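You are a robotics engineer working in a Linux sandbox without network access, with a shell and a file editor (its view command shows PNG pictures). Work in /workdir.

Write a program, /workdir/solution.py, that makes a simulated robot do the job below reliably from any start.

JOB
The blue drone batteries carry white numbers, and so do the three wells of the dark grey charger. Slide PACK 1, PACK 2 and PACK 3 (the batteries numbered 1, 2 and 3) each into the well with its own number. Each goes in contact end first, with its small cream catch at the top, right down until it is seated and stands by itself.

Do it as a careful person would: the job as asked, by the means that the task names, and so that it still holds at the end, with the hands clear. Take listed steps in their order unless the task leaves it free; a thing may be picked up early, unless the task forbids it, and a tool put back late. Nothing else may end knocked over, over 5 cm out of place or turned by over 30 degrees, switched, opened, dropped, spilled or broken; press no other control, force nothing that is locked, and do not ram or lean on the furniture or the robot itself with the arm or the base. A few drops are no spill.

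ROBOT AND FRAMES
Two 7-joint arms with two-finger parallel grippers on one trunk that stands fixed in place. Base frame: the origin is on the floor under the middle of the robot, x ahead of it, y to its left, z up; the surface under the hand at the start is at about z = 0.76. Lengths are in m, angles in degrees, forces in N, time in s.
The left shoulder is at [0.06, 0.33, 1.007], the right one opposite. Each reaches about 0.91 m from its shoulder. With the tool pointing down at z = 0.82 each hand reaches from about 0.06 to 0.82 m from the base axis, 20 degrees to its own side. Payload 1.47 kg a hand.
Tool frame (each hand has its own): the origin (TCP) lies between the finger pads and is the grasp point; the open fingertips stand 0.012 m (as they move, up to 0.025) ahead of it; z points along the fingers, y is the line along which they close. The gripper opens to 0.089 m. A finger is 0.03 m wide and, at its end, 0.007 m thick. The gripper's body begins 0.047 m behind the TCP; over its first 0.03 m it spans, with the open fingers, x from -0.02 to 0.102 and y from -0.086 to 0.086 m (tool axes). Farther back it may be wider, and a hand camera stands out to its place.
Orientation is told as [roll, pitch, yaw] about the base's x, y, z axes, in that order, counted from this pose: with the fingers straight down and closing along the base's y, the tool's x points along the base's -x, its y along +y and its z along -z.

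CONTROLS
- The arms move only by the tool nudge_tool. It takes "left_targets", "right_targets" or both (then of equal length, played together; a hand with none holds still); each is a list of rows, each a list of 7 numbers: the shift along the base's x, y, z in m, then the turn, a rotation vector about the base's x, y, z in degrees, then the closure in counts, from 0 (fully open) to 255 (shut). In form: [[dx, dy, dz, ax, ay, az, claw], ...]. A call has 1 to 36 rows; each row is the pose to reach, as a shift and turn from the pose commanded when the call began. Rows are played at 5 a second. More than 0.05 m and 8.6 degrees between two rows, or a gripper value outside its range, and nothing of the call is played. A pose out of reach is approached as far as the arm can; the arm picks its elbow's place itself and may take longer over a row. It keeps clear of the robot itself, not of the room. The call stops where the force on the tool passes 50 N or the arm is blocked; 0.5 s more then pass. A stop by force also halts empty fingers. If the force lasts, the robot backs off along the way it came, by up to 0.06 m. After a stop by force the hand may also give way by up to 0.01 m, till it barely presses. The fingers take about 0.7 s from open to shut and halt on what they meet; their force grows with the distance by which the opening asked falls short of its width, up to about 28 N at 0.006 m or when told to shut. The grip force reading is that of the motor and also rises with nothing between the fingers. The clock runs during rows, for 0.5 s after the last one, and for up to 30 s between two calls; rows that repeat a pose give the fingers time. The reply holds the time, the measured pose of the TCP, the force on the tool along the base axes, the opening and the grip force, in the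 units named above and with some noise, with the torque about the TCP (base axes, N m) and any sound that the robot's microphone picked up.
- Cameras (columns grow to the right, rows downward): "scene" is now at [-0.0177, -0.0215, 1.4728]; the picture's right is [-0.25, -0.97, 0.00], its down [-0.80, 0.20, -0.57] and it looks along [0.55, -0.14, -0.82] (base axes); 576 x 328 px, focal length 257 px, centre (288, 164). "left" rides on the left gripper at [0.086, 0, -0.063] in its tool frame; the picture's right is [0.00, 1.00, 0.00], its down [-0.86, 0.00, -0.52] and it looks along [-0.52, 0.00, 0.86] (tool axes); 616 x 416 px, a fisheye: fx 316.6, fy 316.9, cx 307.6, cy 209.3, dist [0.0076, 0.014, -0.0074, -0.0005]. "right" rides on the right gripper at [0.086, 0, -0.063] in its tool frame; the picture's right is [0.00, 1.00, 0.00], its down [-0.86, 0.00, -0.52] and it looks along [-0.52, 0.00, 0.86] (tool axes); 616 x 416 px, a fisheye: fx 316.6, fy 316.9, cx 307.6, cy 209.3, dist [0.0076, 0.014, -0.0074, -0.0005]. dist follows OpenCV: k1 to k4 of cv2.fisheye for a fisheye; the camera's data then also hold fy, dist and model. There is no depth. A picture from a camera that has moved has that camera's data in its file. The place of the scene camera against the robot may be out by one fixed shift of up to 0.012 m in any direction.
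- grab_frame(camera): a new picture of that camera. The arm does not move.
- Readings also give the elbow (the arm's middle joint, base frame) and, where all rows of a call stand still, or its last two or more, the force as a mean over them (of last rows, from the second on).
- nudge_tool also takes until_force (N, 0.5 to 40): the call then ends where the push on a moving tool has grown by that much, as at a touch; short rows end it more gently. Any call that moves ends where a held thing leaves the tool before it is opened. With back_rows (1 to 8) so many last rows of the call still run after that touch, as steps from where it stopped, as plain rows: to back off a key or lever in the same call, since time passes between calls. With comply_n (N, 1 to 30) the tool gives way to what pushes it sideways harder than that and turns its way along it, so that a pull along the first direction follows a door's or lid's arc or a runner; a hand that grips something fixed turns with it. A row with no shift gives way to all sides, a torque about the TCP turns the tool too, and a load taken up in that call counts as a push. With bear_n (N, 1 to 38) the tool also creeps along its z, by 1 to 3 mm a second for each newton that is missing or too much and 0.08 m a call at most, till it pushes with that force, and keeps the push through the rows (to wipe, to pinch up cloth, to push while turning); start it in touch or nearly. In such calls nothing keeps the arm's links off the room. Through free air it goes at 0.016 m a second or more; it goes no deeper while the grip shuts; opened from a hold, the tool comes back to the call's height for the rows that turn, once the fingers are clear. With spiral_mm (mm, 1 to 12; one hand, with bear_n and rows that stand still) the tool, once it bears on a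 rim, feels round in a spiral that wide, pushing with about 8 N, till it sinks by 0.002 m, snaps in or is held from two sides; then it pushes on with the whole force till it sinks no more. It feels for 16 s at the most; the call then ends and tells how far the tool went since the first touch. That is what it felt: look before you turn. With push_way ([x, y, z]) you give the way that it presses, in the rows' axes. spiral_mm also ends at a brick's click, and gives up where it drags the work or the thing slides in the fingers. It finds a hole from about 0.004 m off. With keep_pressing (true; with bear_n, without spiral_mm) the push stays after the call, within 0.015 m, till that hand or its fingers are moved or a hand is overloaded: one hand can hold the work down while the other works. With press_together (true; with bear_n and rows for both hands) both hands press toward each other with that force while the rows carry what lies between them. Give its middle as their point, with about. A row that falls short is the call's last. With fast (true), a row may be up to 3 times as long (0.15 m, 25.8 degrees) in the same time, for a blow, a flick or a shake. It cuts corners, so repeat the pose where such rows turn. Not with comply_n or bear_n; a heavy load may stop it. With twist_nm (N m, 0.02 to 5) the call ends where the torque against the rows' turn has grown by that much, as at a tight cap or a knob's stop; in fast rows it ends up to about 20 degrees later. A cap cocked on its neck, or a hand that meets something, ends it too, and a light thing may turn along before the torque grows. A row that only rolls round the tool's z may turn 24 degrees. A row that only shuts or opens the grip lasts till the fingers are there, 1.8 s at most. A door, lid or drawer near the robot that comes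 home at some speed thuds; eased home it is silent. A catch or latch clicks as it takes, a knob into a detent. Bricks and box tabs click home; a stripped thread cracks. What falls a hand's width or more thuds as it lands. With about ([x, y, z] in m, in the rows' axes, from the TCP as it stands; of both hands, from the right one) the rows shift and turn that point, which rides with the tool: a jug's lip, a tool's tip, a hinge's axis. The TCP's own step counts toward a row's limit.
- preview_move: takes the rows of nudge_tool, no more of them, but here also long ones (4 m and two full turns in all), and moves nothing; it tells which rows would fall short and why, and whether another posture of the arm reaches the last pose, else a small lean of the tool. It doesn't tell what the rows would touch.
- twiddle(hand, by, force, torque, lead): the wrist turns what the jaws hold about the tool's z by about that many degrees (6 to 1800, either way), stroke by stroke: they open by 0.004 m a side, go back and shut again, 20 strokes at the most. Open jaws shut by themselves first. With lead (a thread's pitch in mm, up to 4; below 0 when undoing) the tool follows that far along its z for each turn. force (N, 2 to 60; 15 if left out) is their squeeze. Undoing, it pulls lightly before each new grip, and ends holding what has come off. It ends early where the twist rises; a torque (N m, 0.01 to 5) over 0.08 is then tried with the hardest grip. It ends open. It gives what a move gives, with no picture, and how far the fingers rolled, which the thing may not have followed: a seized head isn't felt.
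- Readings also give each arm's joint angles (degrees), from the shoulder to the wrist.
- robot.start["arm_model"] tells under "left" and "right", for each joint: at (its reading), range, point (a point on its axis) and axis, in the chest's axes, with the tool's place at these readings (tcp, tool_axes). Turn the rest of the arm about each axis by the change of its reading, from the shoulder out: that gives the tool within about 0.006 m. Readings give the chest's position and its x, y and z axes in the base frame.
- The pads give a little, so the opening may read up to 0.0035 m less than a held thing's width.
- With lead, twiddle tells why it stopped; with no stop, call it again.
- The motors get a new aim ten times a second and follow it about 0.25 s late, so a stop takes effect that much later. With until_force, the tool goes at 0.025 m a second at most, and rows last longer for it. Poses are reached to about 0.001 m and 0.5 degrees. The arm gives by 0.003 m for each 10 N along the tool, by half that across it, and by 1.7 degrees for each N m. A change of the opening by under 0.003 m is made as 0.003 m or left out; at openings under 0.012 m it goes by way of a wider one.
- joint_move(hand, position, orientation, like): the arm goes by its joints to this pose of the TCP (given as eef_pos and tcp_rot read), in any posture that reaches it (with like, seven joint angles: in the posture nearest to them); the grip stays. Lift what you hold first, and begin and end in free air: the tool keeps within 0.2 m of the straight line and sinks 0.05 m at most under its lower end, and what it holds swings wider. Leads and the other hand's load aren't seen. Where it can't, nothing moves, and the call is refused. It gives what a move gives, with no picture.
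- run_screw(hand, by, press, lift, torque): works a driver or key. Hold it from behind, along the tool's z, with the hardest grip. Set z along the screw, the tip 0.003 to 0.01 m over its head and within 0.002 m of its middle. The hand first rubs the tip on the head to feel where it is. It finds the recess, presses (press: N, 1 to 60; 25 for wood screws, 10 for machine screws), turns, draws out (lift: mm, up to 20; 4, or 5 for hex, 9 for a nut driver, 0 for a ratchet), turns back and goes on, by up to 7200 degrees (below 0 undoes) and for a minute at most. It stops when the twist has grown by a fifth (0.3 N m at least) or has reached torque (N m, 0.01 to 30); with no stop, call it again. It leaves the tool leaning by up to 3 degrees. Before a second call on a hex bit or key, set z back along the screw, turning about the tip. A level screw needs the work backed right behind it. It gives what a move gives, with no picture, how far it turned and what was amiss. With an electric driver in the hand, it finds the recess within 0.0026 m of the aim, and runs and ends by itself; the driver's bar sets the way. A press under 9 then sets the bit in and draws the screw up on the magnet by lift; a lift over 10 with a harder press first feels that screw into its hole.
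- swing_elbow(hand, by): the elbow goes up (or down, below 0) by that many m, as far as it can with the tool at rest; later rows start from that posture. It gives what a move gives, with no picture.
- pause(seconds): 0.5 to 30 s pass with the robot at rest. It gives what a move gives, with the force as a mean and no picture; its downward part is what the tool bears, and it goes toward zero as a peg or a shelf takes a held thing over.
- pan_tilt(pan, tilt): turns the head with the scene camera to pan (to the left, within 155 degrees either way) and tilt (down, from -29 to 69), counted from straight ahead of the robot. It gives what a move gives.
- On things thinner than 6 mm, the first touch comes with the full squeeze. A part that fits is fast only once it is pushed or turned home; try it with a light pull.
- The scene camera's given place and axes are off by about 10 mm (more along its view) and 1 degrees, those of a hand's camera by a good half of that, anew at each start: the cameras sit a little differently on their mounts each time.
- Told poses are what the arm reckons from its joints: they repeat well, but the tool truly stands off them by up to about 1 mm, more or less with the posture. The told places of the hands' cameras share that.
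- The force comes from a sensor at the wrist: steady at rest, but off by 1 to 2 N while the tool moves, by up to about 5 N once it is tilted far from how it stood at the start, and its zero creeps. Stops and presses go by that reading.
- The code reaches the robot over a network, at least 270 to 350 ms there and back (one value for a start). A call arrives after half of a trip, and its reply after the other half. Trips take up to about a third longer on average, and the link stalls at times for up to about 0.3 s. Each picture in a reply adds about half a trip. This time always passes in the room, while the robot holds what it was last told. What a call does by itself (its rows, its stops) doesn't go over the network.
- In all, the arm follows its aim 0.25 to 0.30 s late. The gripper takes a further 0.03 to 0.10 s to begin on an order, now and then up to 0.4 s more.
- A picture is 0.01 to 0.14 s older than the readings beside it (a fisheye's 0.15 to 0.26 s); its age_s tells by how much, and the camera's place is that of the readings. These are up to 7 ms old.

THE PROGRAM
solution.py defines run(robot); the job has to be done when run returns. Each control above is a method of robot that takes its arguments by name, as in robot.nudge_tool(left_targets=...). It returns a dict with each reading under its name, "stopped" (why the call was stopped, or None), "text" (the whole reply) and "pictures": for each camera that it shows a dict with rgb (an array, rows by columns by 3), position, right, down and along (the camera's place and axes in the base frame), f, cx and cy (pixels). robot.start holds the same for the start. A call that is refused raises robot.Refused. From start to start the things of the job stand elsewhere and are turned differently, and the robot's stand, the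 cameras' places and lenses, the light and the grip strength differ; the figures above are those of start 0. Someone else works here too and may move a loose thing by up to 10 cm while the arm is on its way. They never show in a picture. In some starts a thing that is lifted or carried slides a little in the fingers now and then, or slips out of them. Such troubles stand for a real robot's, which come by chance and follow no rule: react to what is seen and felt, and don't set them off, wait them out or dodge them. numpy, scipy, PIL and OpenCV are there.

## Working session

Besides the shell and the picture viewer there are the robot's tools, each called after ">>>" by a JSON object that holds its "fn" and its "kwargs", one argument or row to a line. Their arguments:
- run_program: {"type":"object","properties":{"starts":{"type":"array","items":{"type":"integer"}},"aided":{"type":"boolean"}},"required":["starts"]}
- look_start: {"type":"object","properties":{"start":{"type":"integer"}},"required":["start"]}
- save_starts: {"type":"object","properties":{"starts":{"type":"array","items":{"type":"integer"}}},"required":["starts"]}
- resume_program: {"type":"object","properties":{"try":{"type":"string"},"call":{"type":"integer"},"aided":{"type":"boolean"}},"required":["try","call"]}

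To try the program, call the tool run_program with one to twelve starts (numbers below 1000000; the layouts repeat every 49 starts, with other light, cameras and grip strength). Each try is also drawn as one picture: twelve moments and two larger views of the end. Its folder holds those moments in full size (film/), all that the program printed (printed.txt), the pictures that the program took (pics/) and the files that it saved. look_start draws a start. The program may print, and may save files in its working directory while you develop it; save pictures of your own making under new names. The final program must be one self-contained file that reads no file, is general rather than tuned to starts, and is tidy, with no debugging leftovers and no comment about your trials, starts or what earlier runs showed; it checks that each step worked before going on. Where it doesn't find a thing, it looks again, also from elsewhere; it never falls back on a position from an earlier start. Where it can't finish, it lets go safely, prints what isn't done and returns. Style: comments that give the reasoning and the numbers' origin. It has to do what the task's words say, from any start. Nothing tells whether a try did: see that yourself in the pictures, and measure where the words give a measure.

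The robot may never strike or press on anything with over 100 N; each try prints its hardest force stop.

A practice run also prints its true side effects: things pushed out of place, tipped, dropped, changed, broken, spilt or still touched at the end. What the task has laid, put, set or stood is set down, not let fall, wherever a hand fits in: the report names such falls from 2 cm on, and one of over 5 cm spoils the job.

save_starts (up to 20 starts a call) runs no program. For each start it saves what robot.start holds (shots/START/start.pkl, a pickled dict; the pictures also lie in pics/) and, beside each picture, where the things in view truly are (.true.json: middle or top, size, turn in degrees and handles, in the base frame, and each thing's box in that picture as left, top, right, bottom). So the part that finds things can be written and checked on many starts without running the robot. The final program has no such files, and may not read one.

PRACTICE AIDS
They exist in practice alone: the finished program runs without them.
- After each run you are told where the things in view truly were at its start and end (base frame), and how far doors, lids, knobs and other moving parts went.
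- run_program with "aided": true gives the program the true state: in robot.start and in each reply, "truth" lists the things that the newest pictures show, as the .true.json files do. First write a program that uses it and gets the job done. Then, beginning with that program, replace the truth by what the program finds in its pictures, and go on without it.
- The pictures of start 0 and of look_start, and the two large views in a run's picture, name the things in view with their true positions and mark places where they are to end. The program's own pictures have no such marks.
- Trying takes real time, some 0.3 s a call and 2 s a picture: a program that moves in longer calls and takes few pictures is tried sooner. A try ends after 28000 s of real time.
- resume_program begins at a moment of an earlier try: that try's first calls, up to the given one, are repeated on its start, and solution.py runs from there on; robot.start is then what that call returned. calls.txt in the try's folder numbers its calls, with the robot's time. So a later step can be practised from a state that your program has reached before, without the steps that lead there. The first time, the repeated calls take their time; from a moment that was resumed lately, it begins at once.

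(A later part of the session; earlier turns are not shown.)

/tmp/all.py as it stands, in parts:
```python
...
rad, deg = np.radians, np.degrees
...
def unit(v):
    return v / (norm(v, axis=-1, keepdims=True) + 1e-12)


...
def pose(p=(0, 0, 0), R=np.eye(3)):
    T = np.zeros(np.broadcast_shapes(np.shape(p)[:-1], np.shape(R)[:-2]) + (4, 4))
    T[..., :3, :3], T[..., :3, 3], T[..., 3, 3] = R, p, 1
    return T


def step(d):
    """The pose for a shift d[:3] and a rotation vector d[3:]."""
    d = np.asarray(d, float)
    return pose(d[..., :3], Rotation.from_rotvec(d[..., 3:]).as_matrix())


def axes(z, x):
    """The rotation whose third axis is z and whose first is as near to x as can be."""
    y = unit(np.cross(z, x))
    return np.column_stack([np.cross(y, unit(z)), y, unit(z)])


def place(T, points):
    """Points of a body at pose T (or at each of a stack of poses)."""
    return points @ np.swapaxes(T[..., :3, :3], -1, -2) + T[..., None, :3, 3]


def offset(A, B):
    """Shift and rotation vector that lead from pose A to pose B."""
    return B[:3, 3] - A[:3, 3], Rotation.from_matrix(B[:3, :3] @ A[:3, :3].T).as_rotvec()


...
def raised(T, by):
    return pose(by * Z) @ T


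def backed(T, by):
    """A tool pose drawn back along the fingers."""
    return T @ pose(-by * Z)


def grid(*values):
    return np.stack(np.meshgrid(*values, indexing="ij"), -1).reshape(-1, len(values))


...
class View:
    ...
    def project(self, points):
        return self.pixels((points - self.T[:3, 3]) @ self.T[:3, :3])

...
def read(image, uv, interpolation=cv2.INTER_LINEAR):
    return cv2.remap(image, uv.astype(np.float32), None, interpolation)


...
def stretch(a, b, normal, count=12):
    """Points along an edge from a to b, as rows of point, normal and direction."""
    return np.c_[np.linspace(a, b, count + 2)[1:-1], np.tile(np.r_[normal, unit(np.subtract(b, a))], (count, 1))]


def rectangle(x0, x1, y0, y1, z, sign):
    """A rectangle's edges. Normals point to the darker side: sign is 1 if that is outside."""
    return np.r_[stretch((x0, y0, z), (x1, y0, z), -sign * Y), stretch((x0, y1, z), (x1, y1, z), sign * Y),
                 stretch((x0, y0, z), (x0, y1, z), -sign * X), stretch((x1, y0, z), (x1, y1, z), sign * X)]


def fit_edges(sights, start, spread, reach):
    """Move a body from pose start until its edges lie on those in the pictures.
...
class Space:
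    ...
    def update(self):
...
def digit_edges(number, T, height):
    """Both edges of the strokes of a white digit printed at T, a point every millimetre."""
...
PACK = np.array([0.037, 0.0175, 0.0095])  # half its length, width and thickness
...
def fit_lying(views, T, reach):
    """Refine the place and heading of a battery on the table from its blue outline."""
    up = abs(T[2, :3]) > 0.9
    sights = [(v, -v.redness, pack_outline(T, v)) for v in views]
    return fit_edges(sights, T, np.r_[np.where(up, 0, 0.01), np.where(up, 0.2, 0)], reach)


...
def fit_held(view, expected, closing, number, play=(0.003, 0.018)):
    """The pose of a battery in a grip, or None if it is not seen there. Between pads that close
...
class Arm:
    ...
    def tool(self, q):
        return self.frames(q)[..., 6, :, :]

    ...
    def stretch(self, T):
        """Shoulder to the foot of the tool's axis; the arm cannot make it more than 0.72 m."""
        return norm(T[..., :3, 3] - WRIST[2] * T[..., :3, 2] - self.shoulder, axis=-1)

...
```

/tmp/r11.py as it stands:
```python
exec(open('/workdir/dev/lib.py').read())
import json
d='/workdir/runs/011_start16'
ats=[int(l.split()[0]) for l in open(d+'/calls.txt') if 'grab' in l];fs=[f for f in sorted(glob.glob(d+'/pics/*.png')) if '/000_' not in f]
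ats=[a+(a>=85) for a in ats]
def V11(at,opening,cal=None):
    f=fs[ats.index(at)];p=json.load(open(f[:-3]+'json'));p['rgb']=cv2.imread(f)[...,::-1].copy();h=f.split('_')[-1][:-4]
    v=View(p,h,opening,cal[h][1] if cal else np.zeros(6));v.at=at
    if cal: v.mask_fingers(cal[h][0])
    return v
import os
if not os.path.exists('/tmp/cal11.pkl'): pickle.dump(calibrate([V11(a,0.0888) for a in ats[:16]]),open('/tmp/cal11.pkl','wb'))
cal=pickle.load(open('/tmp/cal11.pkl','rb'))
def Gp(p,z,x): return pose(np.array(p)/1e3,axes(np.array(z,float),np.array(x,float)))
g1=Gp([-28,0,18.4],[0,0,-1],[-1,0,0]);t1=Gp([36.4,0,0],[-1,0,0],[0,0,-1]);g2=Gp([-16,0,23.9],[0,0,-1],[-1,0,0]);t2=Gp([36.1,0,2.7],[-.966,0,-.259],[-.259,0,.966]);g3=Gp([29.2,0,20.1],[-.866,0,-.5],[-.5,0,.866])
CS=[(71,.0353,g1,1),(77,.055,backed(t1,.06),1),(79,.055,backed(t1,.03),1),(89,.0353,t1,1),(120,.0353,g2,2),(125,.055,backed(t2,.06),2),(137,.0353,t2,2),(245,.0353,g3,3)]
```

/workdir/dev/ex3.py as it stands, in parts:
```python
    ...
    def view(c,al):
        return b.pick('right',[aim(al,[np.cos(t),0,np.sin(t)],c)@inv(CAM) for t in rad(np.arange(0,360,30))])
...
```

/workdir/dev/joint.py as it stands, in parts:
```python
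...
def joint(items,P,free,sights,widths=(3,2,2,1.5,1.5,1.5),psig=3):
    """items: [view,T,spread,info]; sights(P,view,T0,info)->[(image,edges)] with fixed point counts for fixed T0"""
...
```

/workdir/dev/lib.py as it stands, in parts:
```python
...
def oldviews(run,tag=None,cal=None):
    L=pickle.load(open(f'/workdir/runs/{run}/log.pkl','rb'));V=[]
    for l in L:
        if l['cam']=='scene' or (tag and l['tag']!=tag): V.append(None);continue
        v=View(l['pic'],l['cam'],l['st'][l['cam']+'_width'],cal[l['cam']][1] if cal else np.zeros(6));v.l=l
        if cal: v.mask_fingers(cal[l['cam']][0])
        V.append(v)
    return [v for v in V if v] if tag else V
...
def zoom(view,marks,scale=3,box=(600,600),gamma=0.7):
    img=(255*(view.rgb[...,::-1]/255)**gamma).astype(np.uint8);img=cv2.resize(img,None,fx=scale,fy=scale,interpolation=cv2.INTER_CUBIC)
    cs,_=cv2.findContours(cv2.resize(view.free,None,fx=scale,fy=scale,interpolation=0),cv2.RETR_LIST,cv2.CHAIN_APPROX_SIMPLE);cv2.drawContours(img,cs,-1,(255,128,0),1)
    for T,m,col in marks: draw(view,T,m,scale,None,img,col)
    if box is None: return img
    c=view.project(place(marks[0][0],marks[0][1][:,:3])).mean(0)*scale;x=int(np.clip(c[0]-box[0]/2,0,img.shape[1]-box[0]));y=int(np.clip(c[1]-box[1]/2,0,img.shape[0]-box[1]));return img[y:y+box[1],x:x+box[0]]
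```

View /workdir/v/a.png

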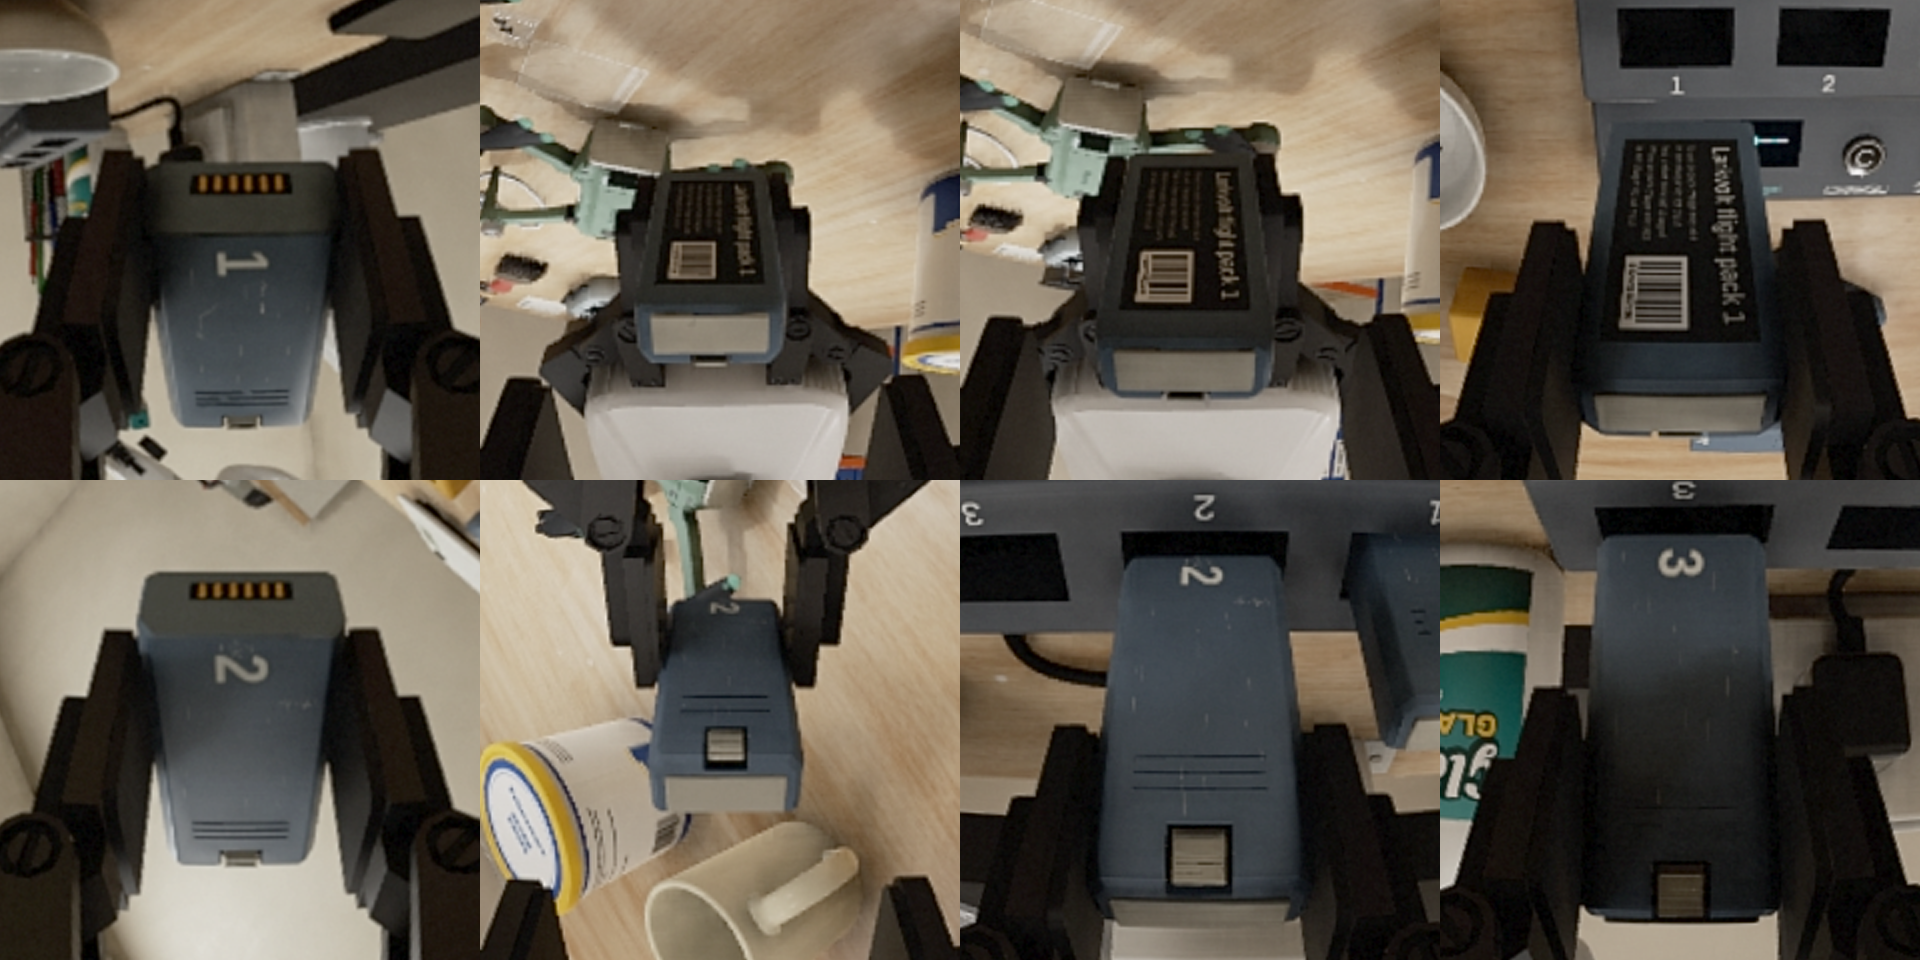

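```bash
cd /workdir; cat > /tmp/b3.py <<'E'
exec(open('/tmp/r11.py').read());exec(open('/workdir/dev/joint.py').read())
C=pickle.load(open('/tmp/C.pkl','rb'));A=oldviews('008_start0',None,C['006_start0'][0])
P=dict(W=17.5,H=9.5,c=2.3,ce=1.5,ci=1.5,cc=0.5,L1=37,L0=37, kx0=27.9,kx1=36.7,ky=4.1,kz=9.5,rx0=27,ry=5,lx0=-29.8,lx1=27.5,ly=12.8,bx0=7.4,bx1=25.4,by0=-1.5,by1=10.3,ez0=-7.7,ez1=5.6,ey=13.5,ex=37,nx=-30,nh=8.8,ny=0,gz0=-5.5,gz1=-2,gy=8.7)
def verts(p):
    out=[]
    for x,i in((-p['L0'],p['cc']),(-p['L0']+p['cc'],0),(p['L1']-p['ce'],0),(p['L1'],p['ci'])):
        for sy in(-1,1):
            for sz in(-1,1): out+=[(x,sy*(p['W']-i),sz*(p['H']-p['c']-i*.41)),(x,sy*(p['W']-p['c']-i*.41),sz*(p['H']-i))]
    return np.array(out)
def sights(P,v,T,info,P0):
    p={k:x/1e3 for k,x in P.items()};p0={k:x/1e3 for k,x in P0.items()};n=info[1]
    eye=(inv(T)@v.T)[:3,3];V0=verts(p0);V=verts(p);R=axes(-eye,X+.01*Y);c=(V0-eye)@R
    h=cv2.convexHull((c[:,:2]/c[:,2:]).astype(np.float32),returnPoints=False)[:,0];o=[]
    for a,b in zip(h,np.roll(h,-1)):
        nr=unit(np.cross(V0[a]-eye,V0[b]-eye));nr*=np.sign(nr@V0[a]);k=int(norm(np.cross(V0[b]-V0[a],unit(V0[a]-eye)))/.0025)
        if k: o.append(stretch(V[a],V[b],nr,k))
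    m=[]
    if unit(eye-PACK*Z)[2]>.2:
        d=digit_edges(n,np.eye(4),.0088);d[:,:3]=d[:,:3]*p['nh']/.0088+[p['nx'],p['ny'],p['H']];m+=[d,rectangle(p['kx0'],p['kx1'],-p['ky'],p['ky'],p['kz'],1),rectangle(p['rx0'],.035,-p['ry'],p['ry'],p['H'],-1)[:36]]
    if unit(eye+PACK*Z)[2]<-.2: m+=[rectangle(p['lx0'],p['lx1'],-p['ly'],p['ly'],-p['H'],-1),rectangle(p['bx0'],p['bx1'],p['by0'],p['by1'],-p['H'],1)]
    if unit(eye-PACK*X)[0]>.2: m.append(rectangle(p['ez0'],p['ez1'],-p['ey'],p['ey'],p['ex'],1)[:,[2,1,0,5,4,3,8,7,6]])
    if unit(eye+PACK*X)[0]<-.2: m.append(rectangle(p['gz0'],p['gz1'],-p['gy'],p['gy'],-p['L0'],-1)[:,[2,1,0,5,4,3,8,7,6]])
    return [(v.grey,np.concatenate(m)),(-v.redness,np.concatenate(o))]
items=[]
t3=Gp([36.4,0,-7.7],[-1,0,0],[0,0,-1])
for at,op,g,n in CS+[(95,.0353,t1,1),(127,.055,backed(t2,.03),2),(145,.0353,t2,2)]:
    v=V11(at,op,cal);E=v.tool@inv(g);T=fit_held(v,E,1,n,(.003,));T=E if T is None else T
    items.append([v,T,[.003,.002,.003,rad(1),rad(4),rad(1)],(at,n)])
    print(at,((inv(E)@T)[:3,3]*1e3).round(1))
pickle.dump([(it[1]) for it in items],open('/tmp/it.pkl','wb'))
P=joint(items,P,[k for k in P if k not in('W','H','L0','L1')],sights,(3,3,2,2,1.5,1.5,1.5,1.5),psig=1.5)
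out=[]
for v,T,_,info in items[:8]:
    S=sights(P,v,T,info,P);out.append(zoom(v,[(T,S[1][1],(0,255,0)),(T,S[0][1],(0,0,255))],3,(500,640)))
cv2.imwrite('/workdir/v/a.png',np.vstack([np.hstack(out[:4]),np.hstack(out[4:])]))
for (v,T,_,info),(at,op,g,n) in zip(items,CS+[(95,.0353,t1,1),(127,.055,backed(t2,.03),2),(145,.0353,t2,2)]): print(at,[(x*s).round(1) for x,s in zip(offset(np.eye(4),g@inv(v.tool)@T),(1e3,57.3))])
E
python /tmp/b3.py
```

```text
71 [ 1.7  0.  -3.2]
77 [-1.2  2.7  5.6]
79 [0. 0. 0.]
89 [-2.2  0.2  7.6]
120 [ 0. -0. -0.]
125 [ 0. -0.  0.]
137 [ 0.2 -0.   0.1]
245 [ 0.  0. -0.]
95 [-2.3  0.3  7.7]
127 [0.3 0.  0.6]
145 [ 0.  0. -0.]
c 2.66±0.23, ce 3.74±0.27, ci 2.40±0.25, cc -0.01±0.15, kx0 28.29±0.13, kx1 35.74±0.11, ky 3.78±0.04, kz 9.31±0.14, rx0 25.87±0.13, ry 4.99±0.04, lx0 -28.16±0.50, lx1 28.20±0.24, ly 13.04±0.13, bx0 8.69±0.24, bx1 25.29±0.27, by0 -1.25±0.08, by1 10.02±0.08, ez0 -6.70±0.22, ez1 4.83±0.16, ey 13.50±0.06, ex 36.96±0.13, nx -30.72±0.20, nh 8.53±0.10, ny 0.11±0.09, gz0 -6.50±0.24, gz1 -0.87±0.22, gy 8.98±0.08
[0.82 0.89 0.47 0.96 0.65 0.45 0.89 0.9  0.95 0.86 0.86]
grow [ 0.   0.2  0.   0.   0.1 -0.2  0.1 -0.  -0.  -0.   0.1]
71 [array([ 0.8, -0. , -2.6]), array([-0.6,  3.3,  0.1])]
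77 [array([-3.4,  2.8,  6.1]), array([-0.4, -3.1, -0.7])]
79 [array([ 0.6, -0. , -0.2]), array([-0. ,  0.5, -0.6])]
89 [array([-3.1,  0.4,  7.2]), array([-1.3, -3.4, -0.5])]
120 [array([ 0.3, -0.1, -0.2]), array([-0.1,  0.2,  0. ])]
125 [array([0.8, 0.7, 2. ]), array([-0.5,  0.1, -0.1])]
137 [array([-0.5, -0.1, -1.1]), array([-0.1, -0.3,  0.1])]
245 [array([ 1.1, -0.1, -0.1]), array([-0.1,  3.6,  0. ])]
95 [array([-3.1,  0.4,  7.3]), array([-1.1, -3.4, -0.5])]
127 [array([-0.2, -0.1,  0.1]), array([-0.1,  0.2,  0.4])]
145 [array([-0.3, -0. , -0.9]), array([ 0.4, -0.6,  0.1])]
```

View /workdir/v/a.png

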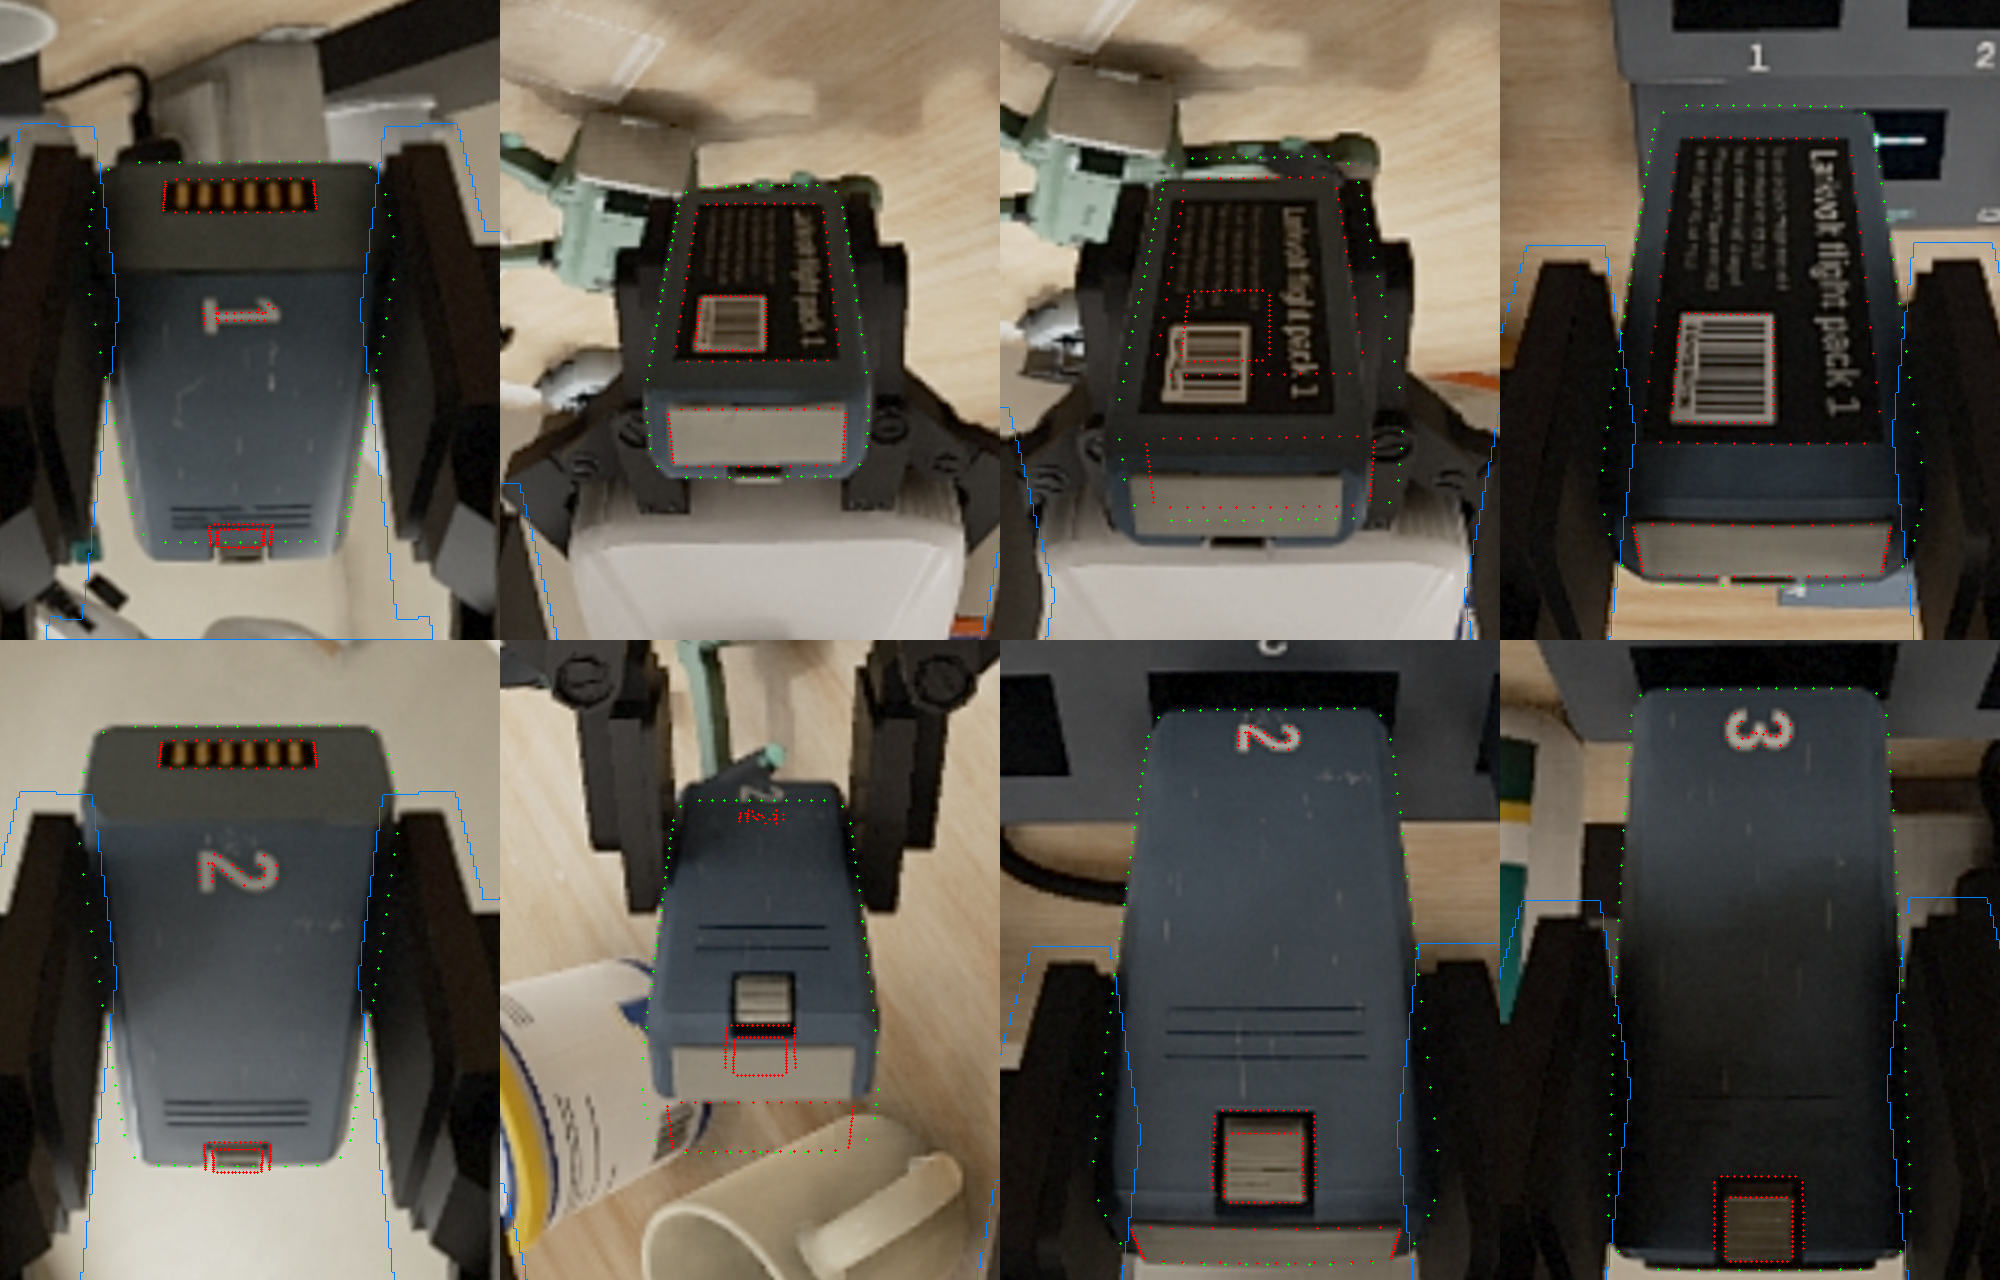

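```bash
cd /workdir; python - <<'E'
import pickle
L=pickle.load(open('/workdir/runs/008_start0/log.pkl','rb'))
for k,l in enumerate(L): print(k,l['cam'],l['tag'],l['st'].get(l['cam']+'_width'))
E
sed -n 1,400p runs/011_start16/printed.txt | grep -n "held\|insert\|meeting\|plan\|grasp\|stands" | head -70
```

```text
0 left ho 0.0353
1 right ho 0.0601
2 right ho 0.0601
3 right ho 0.0601
4 scene ho None
5 right held2 0.0353
6 left held2 0.0604
7 right ins 0.0353
8 right ins 0.0353
9 right ins 0.0353
10 right ins 0.0353
11 right ins 0.0353
14:[ 61    94] plan 1 right cost 2.9 fin 1.9 open 0.0490 p[-28.   -0.   18.4] z[-0.  0. -1.] x[-1.  0.  0.] gap 3.7 takings {'left': [0.4, 0.9], 'right': [0.4, 0.8]} 0.1 s
15:[ 64   101]   pregrasp 0.83 [-0.9  0.2 -0. ] -0.0
16:[ 67   109]   grasp right True 0.0353
17:[ 68   111] meeting p[36.4  0.   0. ] z[-1.  0. -0.] x[ 0. -0. -1.] (2.8, array([ 0.57, -0.22,  0.87])) 0.3 s
18:[ 68   111] meeting p[36.4  0.   0. ] z[-1.  0. -0.] x[-0.  0.  1.] (2.8, array([ 0.54, -0.23,  0.9 ])) 0.3 s
19:[ 68   111] meeting p[36.1  0.   2.7] z[-0.97  0.   -0.26] x[-0.26  0.    0.97] (2.8, array([ 0.6 , -0.23,  0.86])) 0.3 s
21:[ 71   116]   held right 0.66 [array([ 1.5,  0. , -3.4]), array([-0.1,  2.2, -0.1])]
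23:[ 77   126]   held left 0.35 None
24:[ 79   130]   held left 0.4 None
25:[ 81   135]   grasp left True 0.0353
26:[ 83   138] insert 1 left p[36.4  0.   0. ] z[-1.  0. -0.] x[ 0. -0. -1.] 0.8
31:[ 89   154]   held left 0.46 [array([-2.2,  0.2,  7.7]), array([-0.7, -1.7, -0.3])]
33:[ 91   156]   held left 0.65 [array([-0.1,  0.1,  0.1]), array([-0.4, -0.1, -0.1])]
35:[ 93   159]   held left 0.67 [array([-0.1,  0. ,  0.1]), array([-0.1, -0.2, -0.1])]
37:[ 95   161]   held left 0.67 [array([ 0.1,  0. , -0. ]), array([-0.1,  0.1, -0. ])]
41:[100   171]   stands 1 True 0.62 [ 1.9  0.2 -0.7]
45:[111   187] plan 2 right cost 5.9 fin 2.6 open 0.0400 p[-16.   -0.   23.9] z[ 0.  0. -1.] x[-1. -0. -0.] gap 2.0 takings {'left': [1.1, 1.5], 'right': [0.5, 0.9]} 1.3 s
46:[114   196]   pregrasp 0.9 [-0.2  0.3 -0. ] 0.1
47:[117   204]   grasp right True 0.0353
48:[118   206] meeting p[36.1  0.   2.7] z[-0.97  0.   -0.26] x[-0.26  0.    0.97] (3.1, array([ 0.57, -0.23,  0.91])) 0.4 s
49:[118   206] meeting p[36.4  0.   0. ] z[-1.  0. -0.] x[-0.  0.  1.] (2.2, array([ 0.52, -0.22,  0.84])) 0.3 s
50:[118   206] meeting p[36.4  0.   0. ] z[-1.  0. -0.] x[ 0. -0. -1.] (2.7, array([ 0.55, -0.23,  0.87])) 0.3 s
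51:[120   212]   held right 0.39 [array([ 3.3,  0.2, -6.8]), array([0.3, 3.9, 0.1])]
52:[125   219]   held left 0.37 [array([-5.2, -1.1,  5.5]), array([-0.2, -2.4,  0.2])]
53:[127   223]   held left 0.57 [array([ 0.1,  0. , -0. ]), array([-0.1,  0.5, -0. ])]
54:[129   228]   grasp left True 0.0353
55:[131   231] insert 2 left p[36.1  0.   2.7] z[-0.97  0.   -0.26] x[-0.26  0.    0.97] 0.3
57:[135   239]   held left 0.61 [array([-0.2,  0. , -0.8]), array([-0.5,  0.3, -0. ])]
59:[137   242]   held left 0.54 None
63:battery 2: the charger no longer stands as it did
64:[145   254] insert 2 left p[36.3 -0.   3.7] z[-0.96  0.   -0.26] x[-0.26 -0.01  0.96] 0.3
66:[148   262]   held left 0.59 [array([-0.1, -0. , -0.2]), array([ 0.2,  0. , -0.1])]
68:[150   265]   held left 0.51 [array([ 0.4, -0. ,  0.9]), array([ 0.1, -2.1,  0.2])]
70:[152   266]   held left 0.51 None
74:battery 2: the charger no longer stands as it did
75:[160   278] insert 2 left p[36.1  0.1  1.7] z[-0.97  0.   -0.23] x[-0.23 -0.    0.97] 0.3
77:[163   286]   held left 0.58 [array([-0.2,  0. , -0.8]), array([ 0.3,  1.8, -0.2])]
79:[165   289]   held left 0.47 None
81:[167   291]   held left 0.51 None
85:battery 2: the charger no longer stands as it did
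86:[175   303] insert 2 left p[36.3  0.2  3.6] z[-0.97 -0.   -0.26] x[-0.26  0.    0.97] 0.3
88:[178   311]   held left 0.72 [array([-0.,  0.,  0.]), array([ 0.3, -0.1, -0.1])]
90:[180   314]   held left 0.41 None
95:battery 2: the charger no longer stands as it did
96:[189   327] insert 2 left p[36.3  0.2  3.6] z[-0.97 -0.01 -0.26] x[-0.26  0.01  0.97] 0.3
98:[192   335]   held left 0.72 [array([-0.,  0., -0.]), array([ 0.1, -0.2, -0. ])]
100:[194   338]   held left 0.53 None
105:battery 2: the charger no longer stands as it did
106:[203   351] insert 2 left p[36.3  0.2  3.5] z[-0.97 -0.01 -0.26] x[-0.26  0.01  0.97] 0.3
108:[206   359]   held left 0.72 [array([-0. , -0. , -0.1]), array([ 0.,  0., -0.])]
110:[208   362]   held left 0.52 None
115:battery 2: the charger no longer stands as it did
117:[220   382]   held left 0.53 [array([-1.2,  0. , -0.7]), array([-0.2, -0.7,  0.6])]
121:[232   401] plan 3 left cost 3.5 fin 0.2 open 0.0490 p[29.2  0.  19.2] z[-0.87 -0.   -0.5 ] x[-0.5   0.    0.87] gap 14.9 takings {'left': [0.9, 1.2], 'right': []} 0.9 s
123:[236   413]   pregrasp 0.83 [-2.5 -2.6 -0. ] 0.4
124:[239   421]   grasp left True 0.0353
125:[240   424] insert 3 left p[29.2  0.  20.1] z[-0.87 -0.   -0.5 ] x[-0.5   0.    0.87] 0.3
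127:[243   428]   held left 0.61 [array([-0.2, -0. , -1.6]), array([ 0.1,  5.9, -0.1])]
129:[245   431]   held left 0.62 [array([-0.1,  0. , -0.6]), array([ 0.1,  7.7, -0.4])]
131:[247   433]   held left 0.62 [array([-0. , -0. ,  0.4]), array([-0.2, -5.8,  0.3])]
133:[249   435]   held left 0.51 None
135:[251   437]   held left 0.54 [array([ 0. ,  0. , -0.6]), array([ 0. ,  7.3, -0.4])]
139:[256   443]   held left 0.63 [array([-0. , -0.1,  0.3]), array([-0.1, -2.1,  0.2])]
141:[258   445]   held left 0.57 [array([-0. , -0. ,  0.2]), array([-0.1, -4.7,  0.1])]
143:[260   447]   held left 0.6 [array([ 0. ,  0. , -0.3]), array([ 0.1,  5.7, -0.1])]
145:[262   450]   held left 0.54 [array([-0.1, -0. ,  0.3]), array([-0.1, -5.6,  0.3])]
147:[264   452]   held left 0.63 [array([ 0. , -0.1, -0.3]), array([-0. ,  5.1, -0.2])]
151:[270   476]   held left 0.59 [array([-0.1, -0. ,  0.1]), array([-0. , -5.5,  0.2])]
153:[272   478]   held left 0.7 [array([ 0.3, -0.1,  2. ]), array([ 0.1, -6. , -0.2])]
155:[274   480]   held left 0.53 [array([-1.7,  0.1, -4.2]), array([-0.1,  9.8,  0.2])]
```

```bash
cd /workdir; cat > /tmp/srch.py <<'E'
def picture_normals(view, T, edges):
    uv = view.project(place(T, edges[:, :3]))
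    across, tangent = (unit(view.project(place(T, edges[:, :3] + 1e-4 * way)) - uv) for way in (edges[:, 3:6], edges[:, 6:]))
    return uv, unit(across - tangent * (across * tangent).sum(1, keepdims=True))
def match(view, sights, poses, width):
    total = count = 0
    for image, edges in sights:
        image = cv2.GaussianBlur(image, (0, 0), 0.5 * width)
        across = width * picture_normals(view, poses[len(poses) // 2], edges)[1]
        uv = view.project(place(poses, edges[:, :3]))
        free = read(view.free, uv, cv2.INTER_NEAREST)
        total += (np.tanh((read(image, uv - across) - read(image, uv + across)) / 0.25) * free).sum(1)
        count += free.sum(1)
    return total / np.maximum(count, 1)
def search(view,E,S,lat=(0,),most=0.015,closing=1,verbose=False):
    (_,marks),(_,out)=S
    logs=[(np.log(view.grey+10),marks),(np.log((view.rgb[...,2]+np.float32(20))/(view.rgb[...,0]+np.float32(20)))*2,out)]
    s=np.arange(-most,most+1e-4,0.0015);g=grid(s,lat,s,[0],s/0.035,[0]);poses=E@step(g)
    sc=np.concatenate([match(view,[(i,e[::3]) for i,e in logs],p,2.5) for p in np.array_split(poses,max(1,len(poses)//8000))]).reshape(len(s),len(lat),len(s),len(s))
    peaks=np.flatnonzero(sc==ndimage.maximum_filter(sc,3));peaks=peaks[np.argsort(-sc.ravel()[peaks])[:6]]
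    res=[]
    for k in peaks:
        T,share=fit_edges([(view,i,e) for i,e in S],poses[k],[.003,.002,.003,rad(1),rad(4),rad(1)],4)
        res.append((match(view,logs,T[None],1.5)[0],sc.ravel()[k],share,T))
    res.sort(key=lambda r:-r[0])
    if verbose:
        for r in res[:4]: print('   ',np.round(r[:3],2),[(x*s).round(1) for x,s in zip(offset(np.eye(4),inv(E)@r[3]),(1e3,57.3))])
    return res[0][3]
E
cat > /tmp/b4.py <<'E'
src=open('/tmp/b3.py').read().split('items=[]')[0];exec(src);exec(open('/tmp/srch.py').read())
P.update(c=2.6,ce=3,ci=2,cc=0.1,L1=36.5,kx0=28.3,kx1=35.7,ky=3.8,kz=9.5,rx0=26.5,lx0=-28.5,lx1=28.2,ly=13,bx0=8.5,by0=-1.3,by1=10,ez0=-6.7,ez1=4.8,nx=-30.7,nh=8.5,gz0=-6.5,gz1=-.9,gy=9)
items=[]
ALL=CS+[(95,.0353,t1,1),(127,.055,backed(t2,.03),2),(145,.0353,t2,2)]
for at,op,g,n in ALL:
    v=V11(at,op,cal);E=v.tool@inv(g);print(at);t=time.time()
    T=search(v,E,sights(P,v,E,(at,n),P),(-.003,0,.003) if op>.04 else (0,),verbose=True)
    items.append([v,T,[.003,.002,.003,rad(1),rad(4),rad(1)],(at,n)])
for k,g in ((1,backed(t1,.06)),(2,backed(t1,.03)),(3,t1),(7,t1),(9,t1)):
    v=A[k];print(k,((inv(v.tool)@v.T)[:3,3]*1e3).round(1),v.tool[:3,3],v.tool[:3,2]);
pickle.dump([(it[1]) for it in items],open('/tmp/it.pkl','wb'))
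E
python /tmp/b4.py
```

```text
71
    [0.5  0.45 0.63] [array([ 0.9, -0. , -2.8]), array([-0.8,  3.5,  0.1])]
    [0.5  0.44 0.62] [array([ 0.7, -0. , -2.7]), array([-0.9,  3.6,  0.1])]
    [0.42 0.43 0.48] [array([ 0.9,  0.4, -7.3]), array([-0.3, 10. ,  0.9])]
    [0.34 0.42 0.43] [array([-1.2,  0.3,  5.7]), array([-0.8, -6.8,  0.6])]
77
    [0.8  0.58 0.74] [array([-2.6,  2.7,  5.8]), array([-0.1, -2.6, -0.7])]
    [0.8  0.79 0.75] [array([-3.1,  2.8,  6. ]), array([-0.1, -2.8, -0.7])]
    [0.8  0.66 0.74] [array([-2.6,  2.7,  5.7]), array([-0.1, -2.7, -0.7])]
    [0.8  0.8  0.77] [array([-3.6,  2.8,  6.2]), array([-0.1, -2.9, -0.7])]
79
    [0.71 0.68 0.77] [array([-2.8,  3.2,  7.2]), array([-0.4, -2.8, -0.3])]
    [0.71 0.73 0.77] [array([-2.8,  3.2,  7.2]), array([-0.4, -2.8, -0.4])]
    [0.5  0.56 0.39] [array([ 0. ,  2.4, -1. ]), array([ -0.4, -14.6,   0.7])]
    [0.43 0.45 0.4 ] [array([-8.9,  3.1,  3.6]), array([  1.1, -18.4,  -0.9])]
89
    [0.85 0.83 0.77] [array([-2.9,  0.4,  7.3]), array([-1. , -2.9, -0.5])]
    [0.85 0.84 0.78] [array([-2.9,  0.4,  7.3]), array([-1. , -2.9, -0.5])]
    [0.85 0.67 0.77] [array([-2.8,  0.4,  7.2]), array([-1. , -2.8, -0.5])]
    [0.59 0.62 0.46] [array([3.8, 0.2, 7.7]), array([-1. ,  9.4, -0.5])]
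120
    [0.57 0.56 0.65] [array([ 1.2, -0.3, -3.7]), array([-0.8,  3.7, -0.4])]
    [0.41 0.33 0.49] [array([-0.2,  0.7,  2.1]), array([ 0. , -2.4,  1.4])]
    [0.41 0.32 0.49] [array([-0.3,  0.7,  2.2]), array([ 0.1, -2.3,  1.3])]
    [0.35 0.43 0.38] [array([ 1.1,  0.5, -7.7]), array([-0.1,  9.3,  1. ])]
125
    [0.72 0.5  0.68] [array([-7.3,  1. ,  3. ]), array([-0.4, -1.7,  0.2])]
    [0.72 0.46 0.68] [array([-7.4,  1. ,  2.9]), array([-0.4, -1.8,  0.2])]
    [0.64 0.5  0.58] [array([-6.8,  1.1,  7.2]), array([-0.5,  3. , -0. ])]
    [0.63 0.39 0.53] [array([-7. ,  0.4,  9.3]), array([-0.6,  6.3,  1.3])]
137
    [0.7  0.62 0.66] [array([-0.5, -0.1, -1.3]), array([-0.1, -0.2, -0.1])]
    [0.7  0.59 0.67] [array([-0.6, -0.1, -1.4]), array([-0.1, -0.1, -0.1])]
    [0.7  0.59 0.67] [array([-0.5, -0.1, -1.3]), array([-0.1, -0.2, -0.1])]
    [0.7  0.73 0.67] [array([-0.6, -0.1, -1.4]), array([-0.1, -0.1, -0.1])]
245
    [0.8  0.73 0.64] [array([1.5, 0.1, 1.1]), array([ 0.2,  1.1, -0.1])]
    [0.8  0.87 0.6 ] [array([1.2, 0.1, 0.3]), array([ 0.3,  2.7, -0.1])]
    [0.79 0.85 0.6 ] [array([ 1.1,  0.1, -0. ]), array([ 0.2,  3.4, -0.1])]
    [0.6  0.7  0.58] [array([ 2.5,  0.3, -2.8]), array([ 0.1, -4.5, -0.5])]
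95
    [0.86 0.87 0.74] [array([-2.9,  0.3,  7.3]), array([-0.9, -2.8, -0.4])]
    [0.86 0.87 0.73] [array([-2.8,  0.3,  7.3]), array([-0.9, -2.8, -0.4])]
    [0.86 0.69 0.73] [array([-2.8,  0.3,  7.2]), array([-0.9, -2.8, -0.4])]
    [0.86 0.66 0.73] [array([-2.7,  0.3,  7.2]), array([-0.9, -2.7, -0.4])]
127
    [0.73 0.8  0.72] [array([-0.3, -0. , -0.1]), array([0. , 0.5, 0.3])]
    [0.72 0.78 0.72] [array([-0.2, -0. ,  0. ]), array([0. , 0.4, 0.3])]
    [0.62 0.66 0.53] [array([ 0.2, -0.7,  5.3]), array([-0.4,  6.6,  1.2])]
    [0.59 0.58 0.57] [array([-0.1,  0.4, -4.3]), array([-0.2, -8.5, -0.5])]
145
    [0.71 0.71 0.57] [array([-0.4, -0. , -0.8]), array([ 0.3, -1. ,  0. ])]
    [0.7  0.61 0.59] [array([-0.2, -0. , -0.6]), array([ 0.2, -1.2,  0. ])]
    [0.7  0.61 0.59] [array([-0.2, -0. , -0.6]), array([ 0.1, -1.2,  0. ])]
    [0.69 0.61 0.59] [array([-0.2, -0. , -0.5]), array([ 0.1, -1.3,  0. ])]
1 [ 85.1   2.5 -62.9] [ 0.701  -0.0937  1.0188] [ 0.0033  0.7995 -0.6007]
2 [ 85.1   2.5 -62.9] [ 0.7012 -0.0574  0.9917] [ 0.0048  0.8005 -0.5993]
3 [ 85.1   2.5 -62.9] [ 0.7007 -0.0295  0.9716] [ 0.0049  0.8006 -0.5991]
7 [ 85.1   2.5 -62.9] [0.5412 0.1216 0.9936] [ 0.0058 -0.007  -1.    ]
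9 [ 85.1   2.5 -62.9] [0.5412 0.122  0.8747] [ 0.0029 -0.0034 -1.    ]
```

```bash
cd /workdir; cat > /tmp/b5.py <<'E'
exec(open('/tmp/b4.py').read().split('items=[]')[0])
ALL=CS+[(95,.0353,t1,1),(127,.055,backed(t2,.03),2),(145,.0353,t2,2)]
Ts=pickle.load(open('/tmp/it.pkl','rb'));items=[];Es=[]
for (at,op,g,n),T in zip(ALL,Ts):
    v=V11(at,op,cal);items.append([v,T,[.004,.002,.004,rad(1),rad(4),rad(1)],(at,n)]);Es.append(v.tool@inv(g))
if not os.path.exists('/tmp/it2.pkl'):
    ex=[]
    for at,op,n in((64,.049,1),(114,.04,2),(236,.049,3),(59,.0888,1),(109,.0888,2),(230,.0888,3)):
        v=V11(at,op,cal);g={1:g1,2:g2,3:g3}[n]
        if op<.06: E=raised(v.tool,-.06)@inv(g);E=pose([*E[:2,3],.7695],axes(Z,E[:3,0]));last={**globals().get('last',{}),n:E}
        E,s=fit_lying([v],last[n],10);print(at,s);ex.append((at,op,n,E))
    pickle.dump(ex,open('/tmp/it2.pkl','wb'))
for at,op,n,E in pickle.load(open('/tmp/it2.pkl','rb')):
    v=V11(at,op,cal);items.append([v,E,[.004,.004,.002,rad(.4),rad(.4),rad(3)],(at,n)]);Es.append(E)
P=joint(items,P,[k for k in P if k not in('W','H','L0','ex')],sights,(3,3,2,2,1.5,1.5,1.5,1.5),psig=1.5)
pickle.dump(P,open('/tmp/P.pkl','wb'))
out=[]
for v,T,_,info in items[:8]+items[11:15]:
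    S=sights(P,v,T,info,P);out.append(zoom(v,[(T,S[1][1],(0,255,0)),(T,S[0][1],(0,0,255))],3,(480,640)))
cv2.imwrite('/workdir/v/a.png',np.vstack([np.hstack(out[:4]),np.hstack(out[4:8]),np.hstack(out[8:])[120:520]]))
for (v,T,_,info),E in zip(items,Es): print(info,[(x*s).round(1) for x,s in zip(offset(np.eye(4),inv(E)@T),(1e3,57.3))])
E
python /tmp/b5.py
```

```text
Traceback (most recent call last):
  File "/tmp/b5.py", line 1, in <module>
    exec(open('/tmp/b4.py').read().split('items=[]')[0])
    ~~~~^^^^^^^^^^^^^^^^^^^^^^^^^^^^^^^^^^^^^^^^^^^^^^^^
  File "<string>", line 1
    src=open('/tmp/b3.py').read().split('
                                        ^
SyntaxError: unterminated string literal (detected at line 1)
```

```bash
cd /workdir; sed -i "1s/.*/exec(open('\/tmp\/b4.py').read().split('\\\\nitems=[]')[0])/" /tmp/b5.py; head -1 /tmp/b5.py; python /tmp/b5.py
```

```text
exec(open('/tmp/b4.py').read().split('\nitems=[]')[0])
64 0.8170731707317073
114 0.9024390243902439
236 0.8333333333333334
59 0.9305555555555556
109 0.8333333333333334
230 0.8333333333333334
c 3.54±0.15, ce 3.23±0.22, ci 2.63±0.17, cc -0.05±0.20, L1 37.04±0.11, kx0 28.29±0.09, kx1 36.05±0.08, ky 3.78±0.03, kz 9.32±0.09, rx0 26.18±0.08, ry 5.02±0.03, lx0 -29.36±0.36, lx1 28.13±0.15, ly 13.10±0.11, bx0 8.39±0.16, bx1 25.28±0.19, by0 -1.25±0.07, by1 10.05±0.07, ez0 -6.76±0.16, ez1 4.44±0.11, ey 13.50±0.05, nx -30.56±0.12, nh 8.63±0.08, ny 0.07±0.05, gz0 -6.15±0.22, gz1 -0.73±0.19, gy 8.96±0.06
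[0.82 0.9  0.96 0.94 0.76 0.88 0.86 0.94 0.98 0.84 0.77 0.81 0.82 0.92 0.82 0.89 0.92]
grow [-0.1  0.2  0.1  0.  -0.   0.2  0.1 -0.2 -0.1 -0.1  0.1 -0.1 -0.   0.2 -0.1 -0.1  0. ]
(71, 1) [array([ 0.3, -0. , -2.4]), array([-1. ,  3.4,  0.2])]
(77, 1) [array([-3.3,  2.8,  6.3]), array([-0.4, -2.7, -0.7])]
(79, 1) [array([-2.7,  3.2,  7.4]), array([-0.6, -2.5, -0.4])]
(89, 1) [array([-3. ,  0.5,  7.7]), array([-1.6, -2.5, -0.7])]
(120, 2) [array([ 0.9, -0.3, -3.3]), array([-0.7,  3.6, -0.3])]
(125, 2) [array([-7.1,  0.9,  3.5]), array([-0.6, -2.1,  0.3])]
(137, 2) [array([-0.5, -0.1, -0.9]), array([-0.1, -0.7,  0. ])]
(245, 3) [array([ 1. , -0. ,  0.3]), array([0.1, 2.9, 0. ])]
(95, 1) [array([-2.9,  0.4,  7.7]), array([-1.4, -2.5, -0.5])]
(127, 2) [array([ 0. , -0. ,  0.4]), array([ 0.1, -0.1,  0.3])]
(145, 2) [array([-0.4, -0. , -0.8]), array([ 0.5, -0.9,  0.1])]
(64, 1) [array([ 0.9, -0. , -0.6]), array([-0.1, -0. , -0.1])]
(114, 2) [array([ 1.3,  0.1, -1.6]), array([0.1, 0.1, 0.1])]
(236, 3) [array([ 0.5, -0. , -0.1]), array([-0. ,  0.2,  0. ])]
(59, 1) [array([ 0. ,  0. , -1.2]), array([ 0., -0., -0.])]
(109, 2) [array([ 0.2,  0. , -1.2]), array([-0. ,  0. ,  0.1])]
(230, 3) [array([ 0.3, -0. , -0.6]), array([0.1, 0.1, 0. ])]
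```

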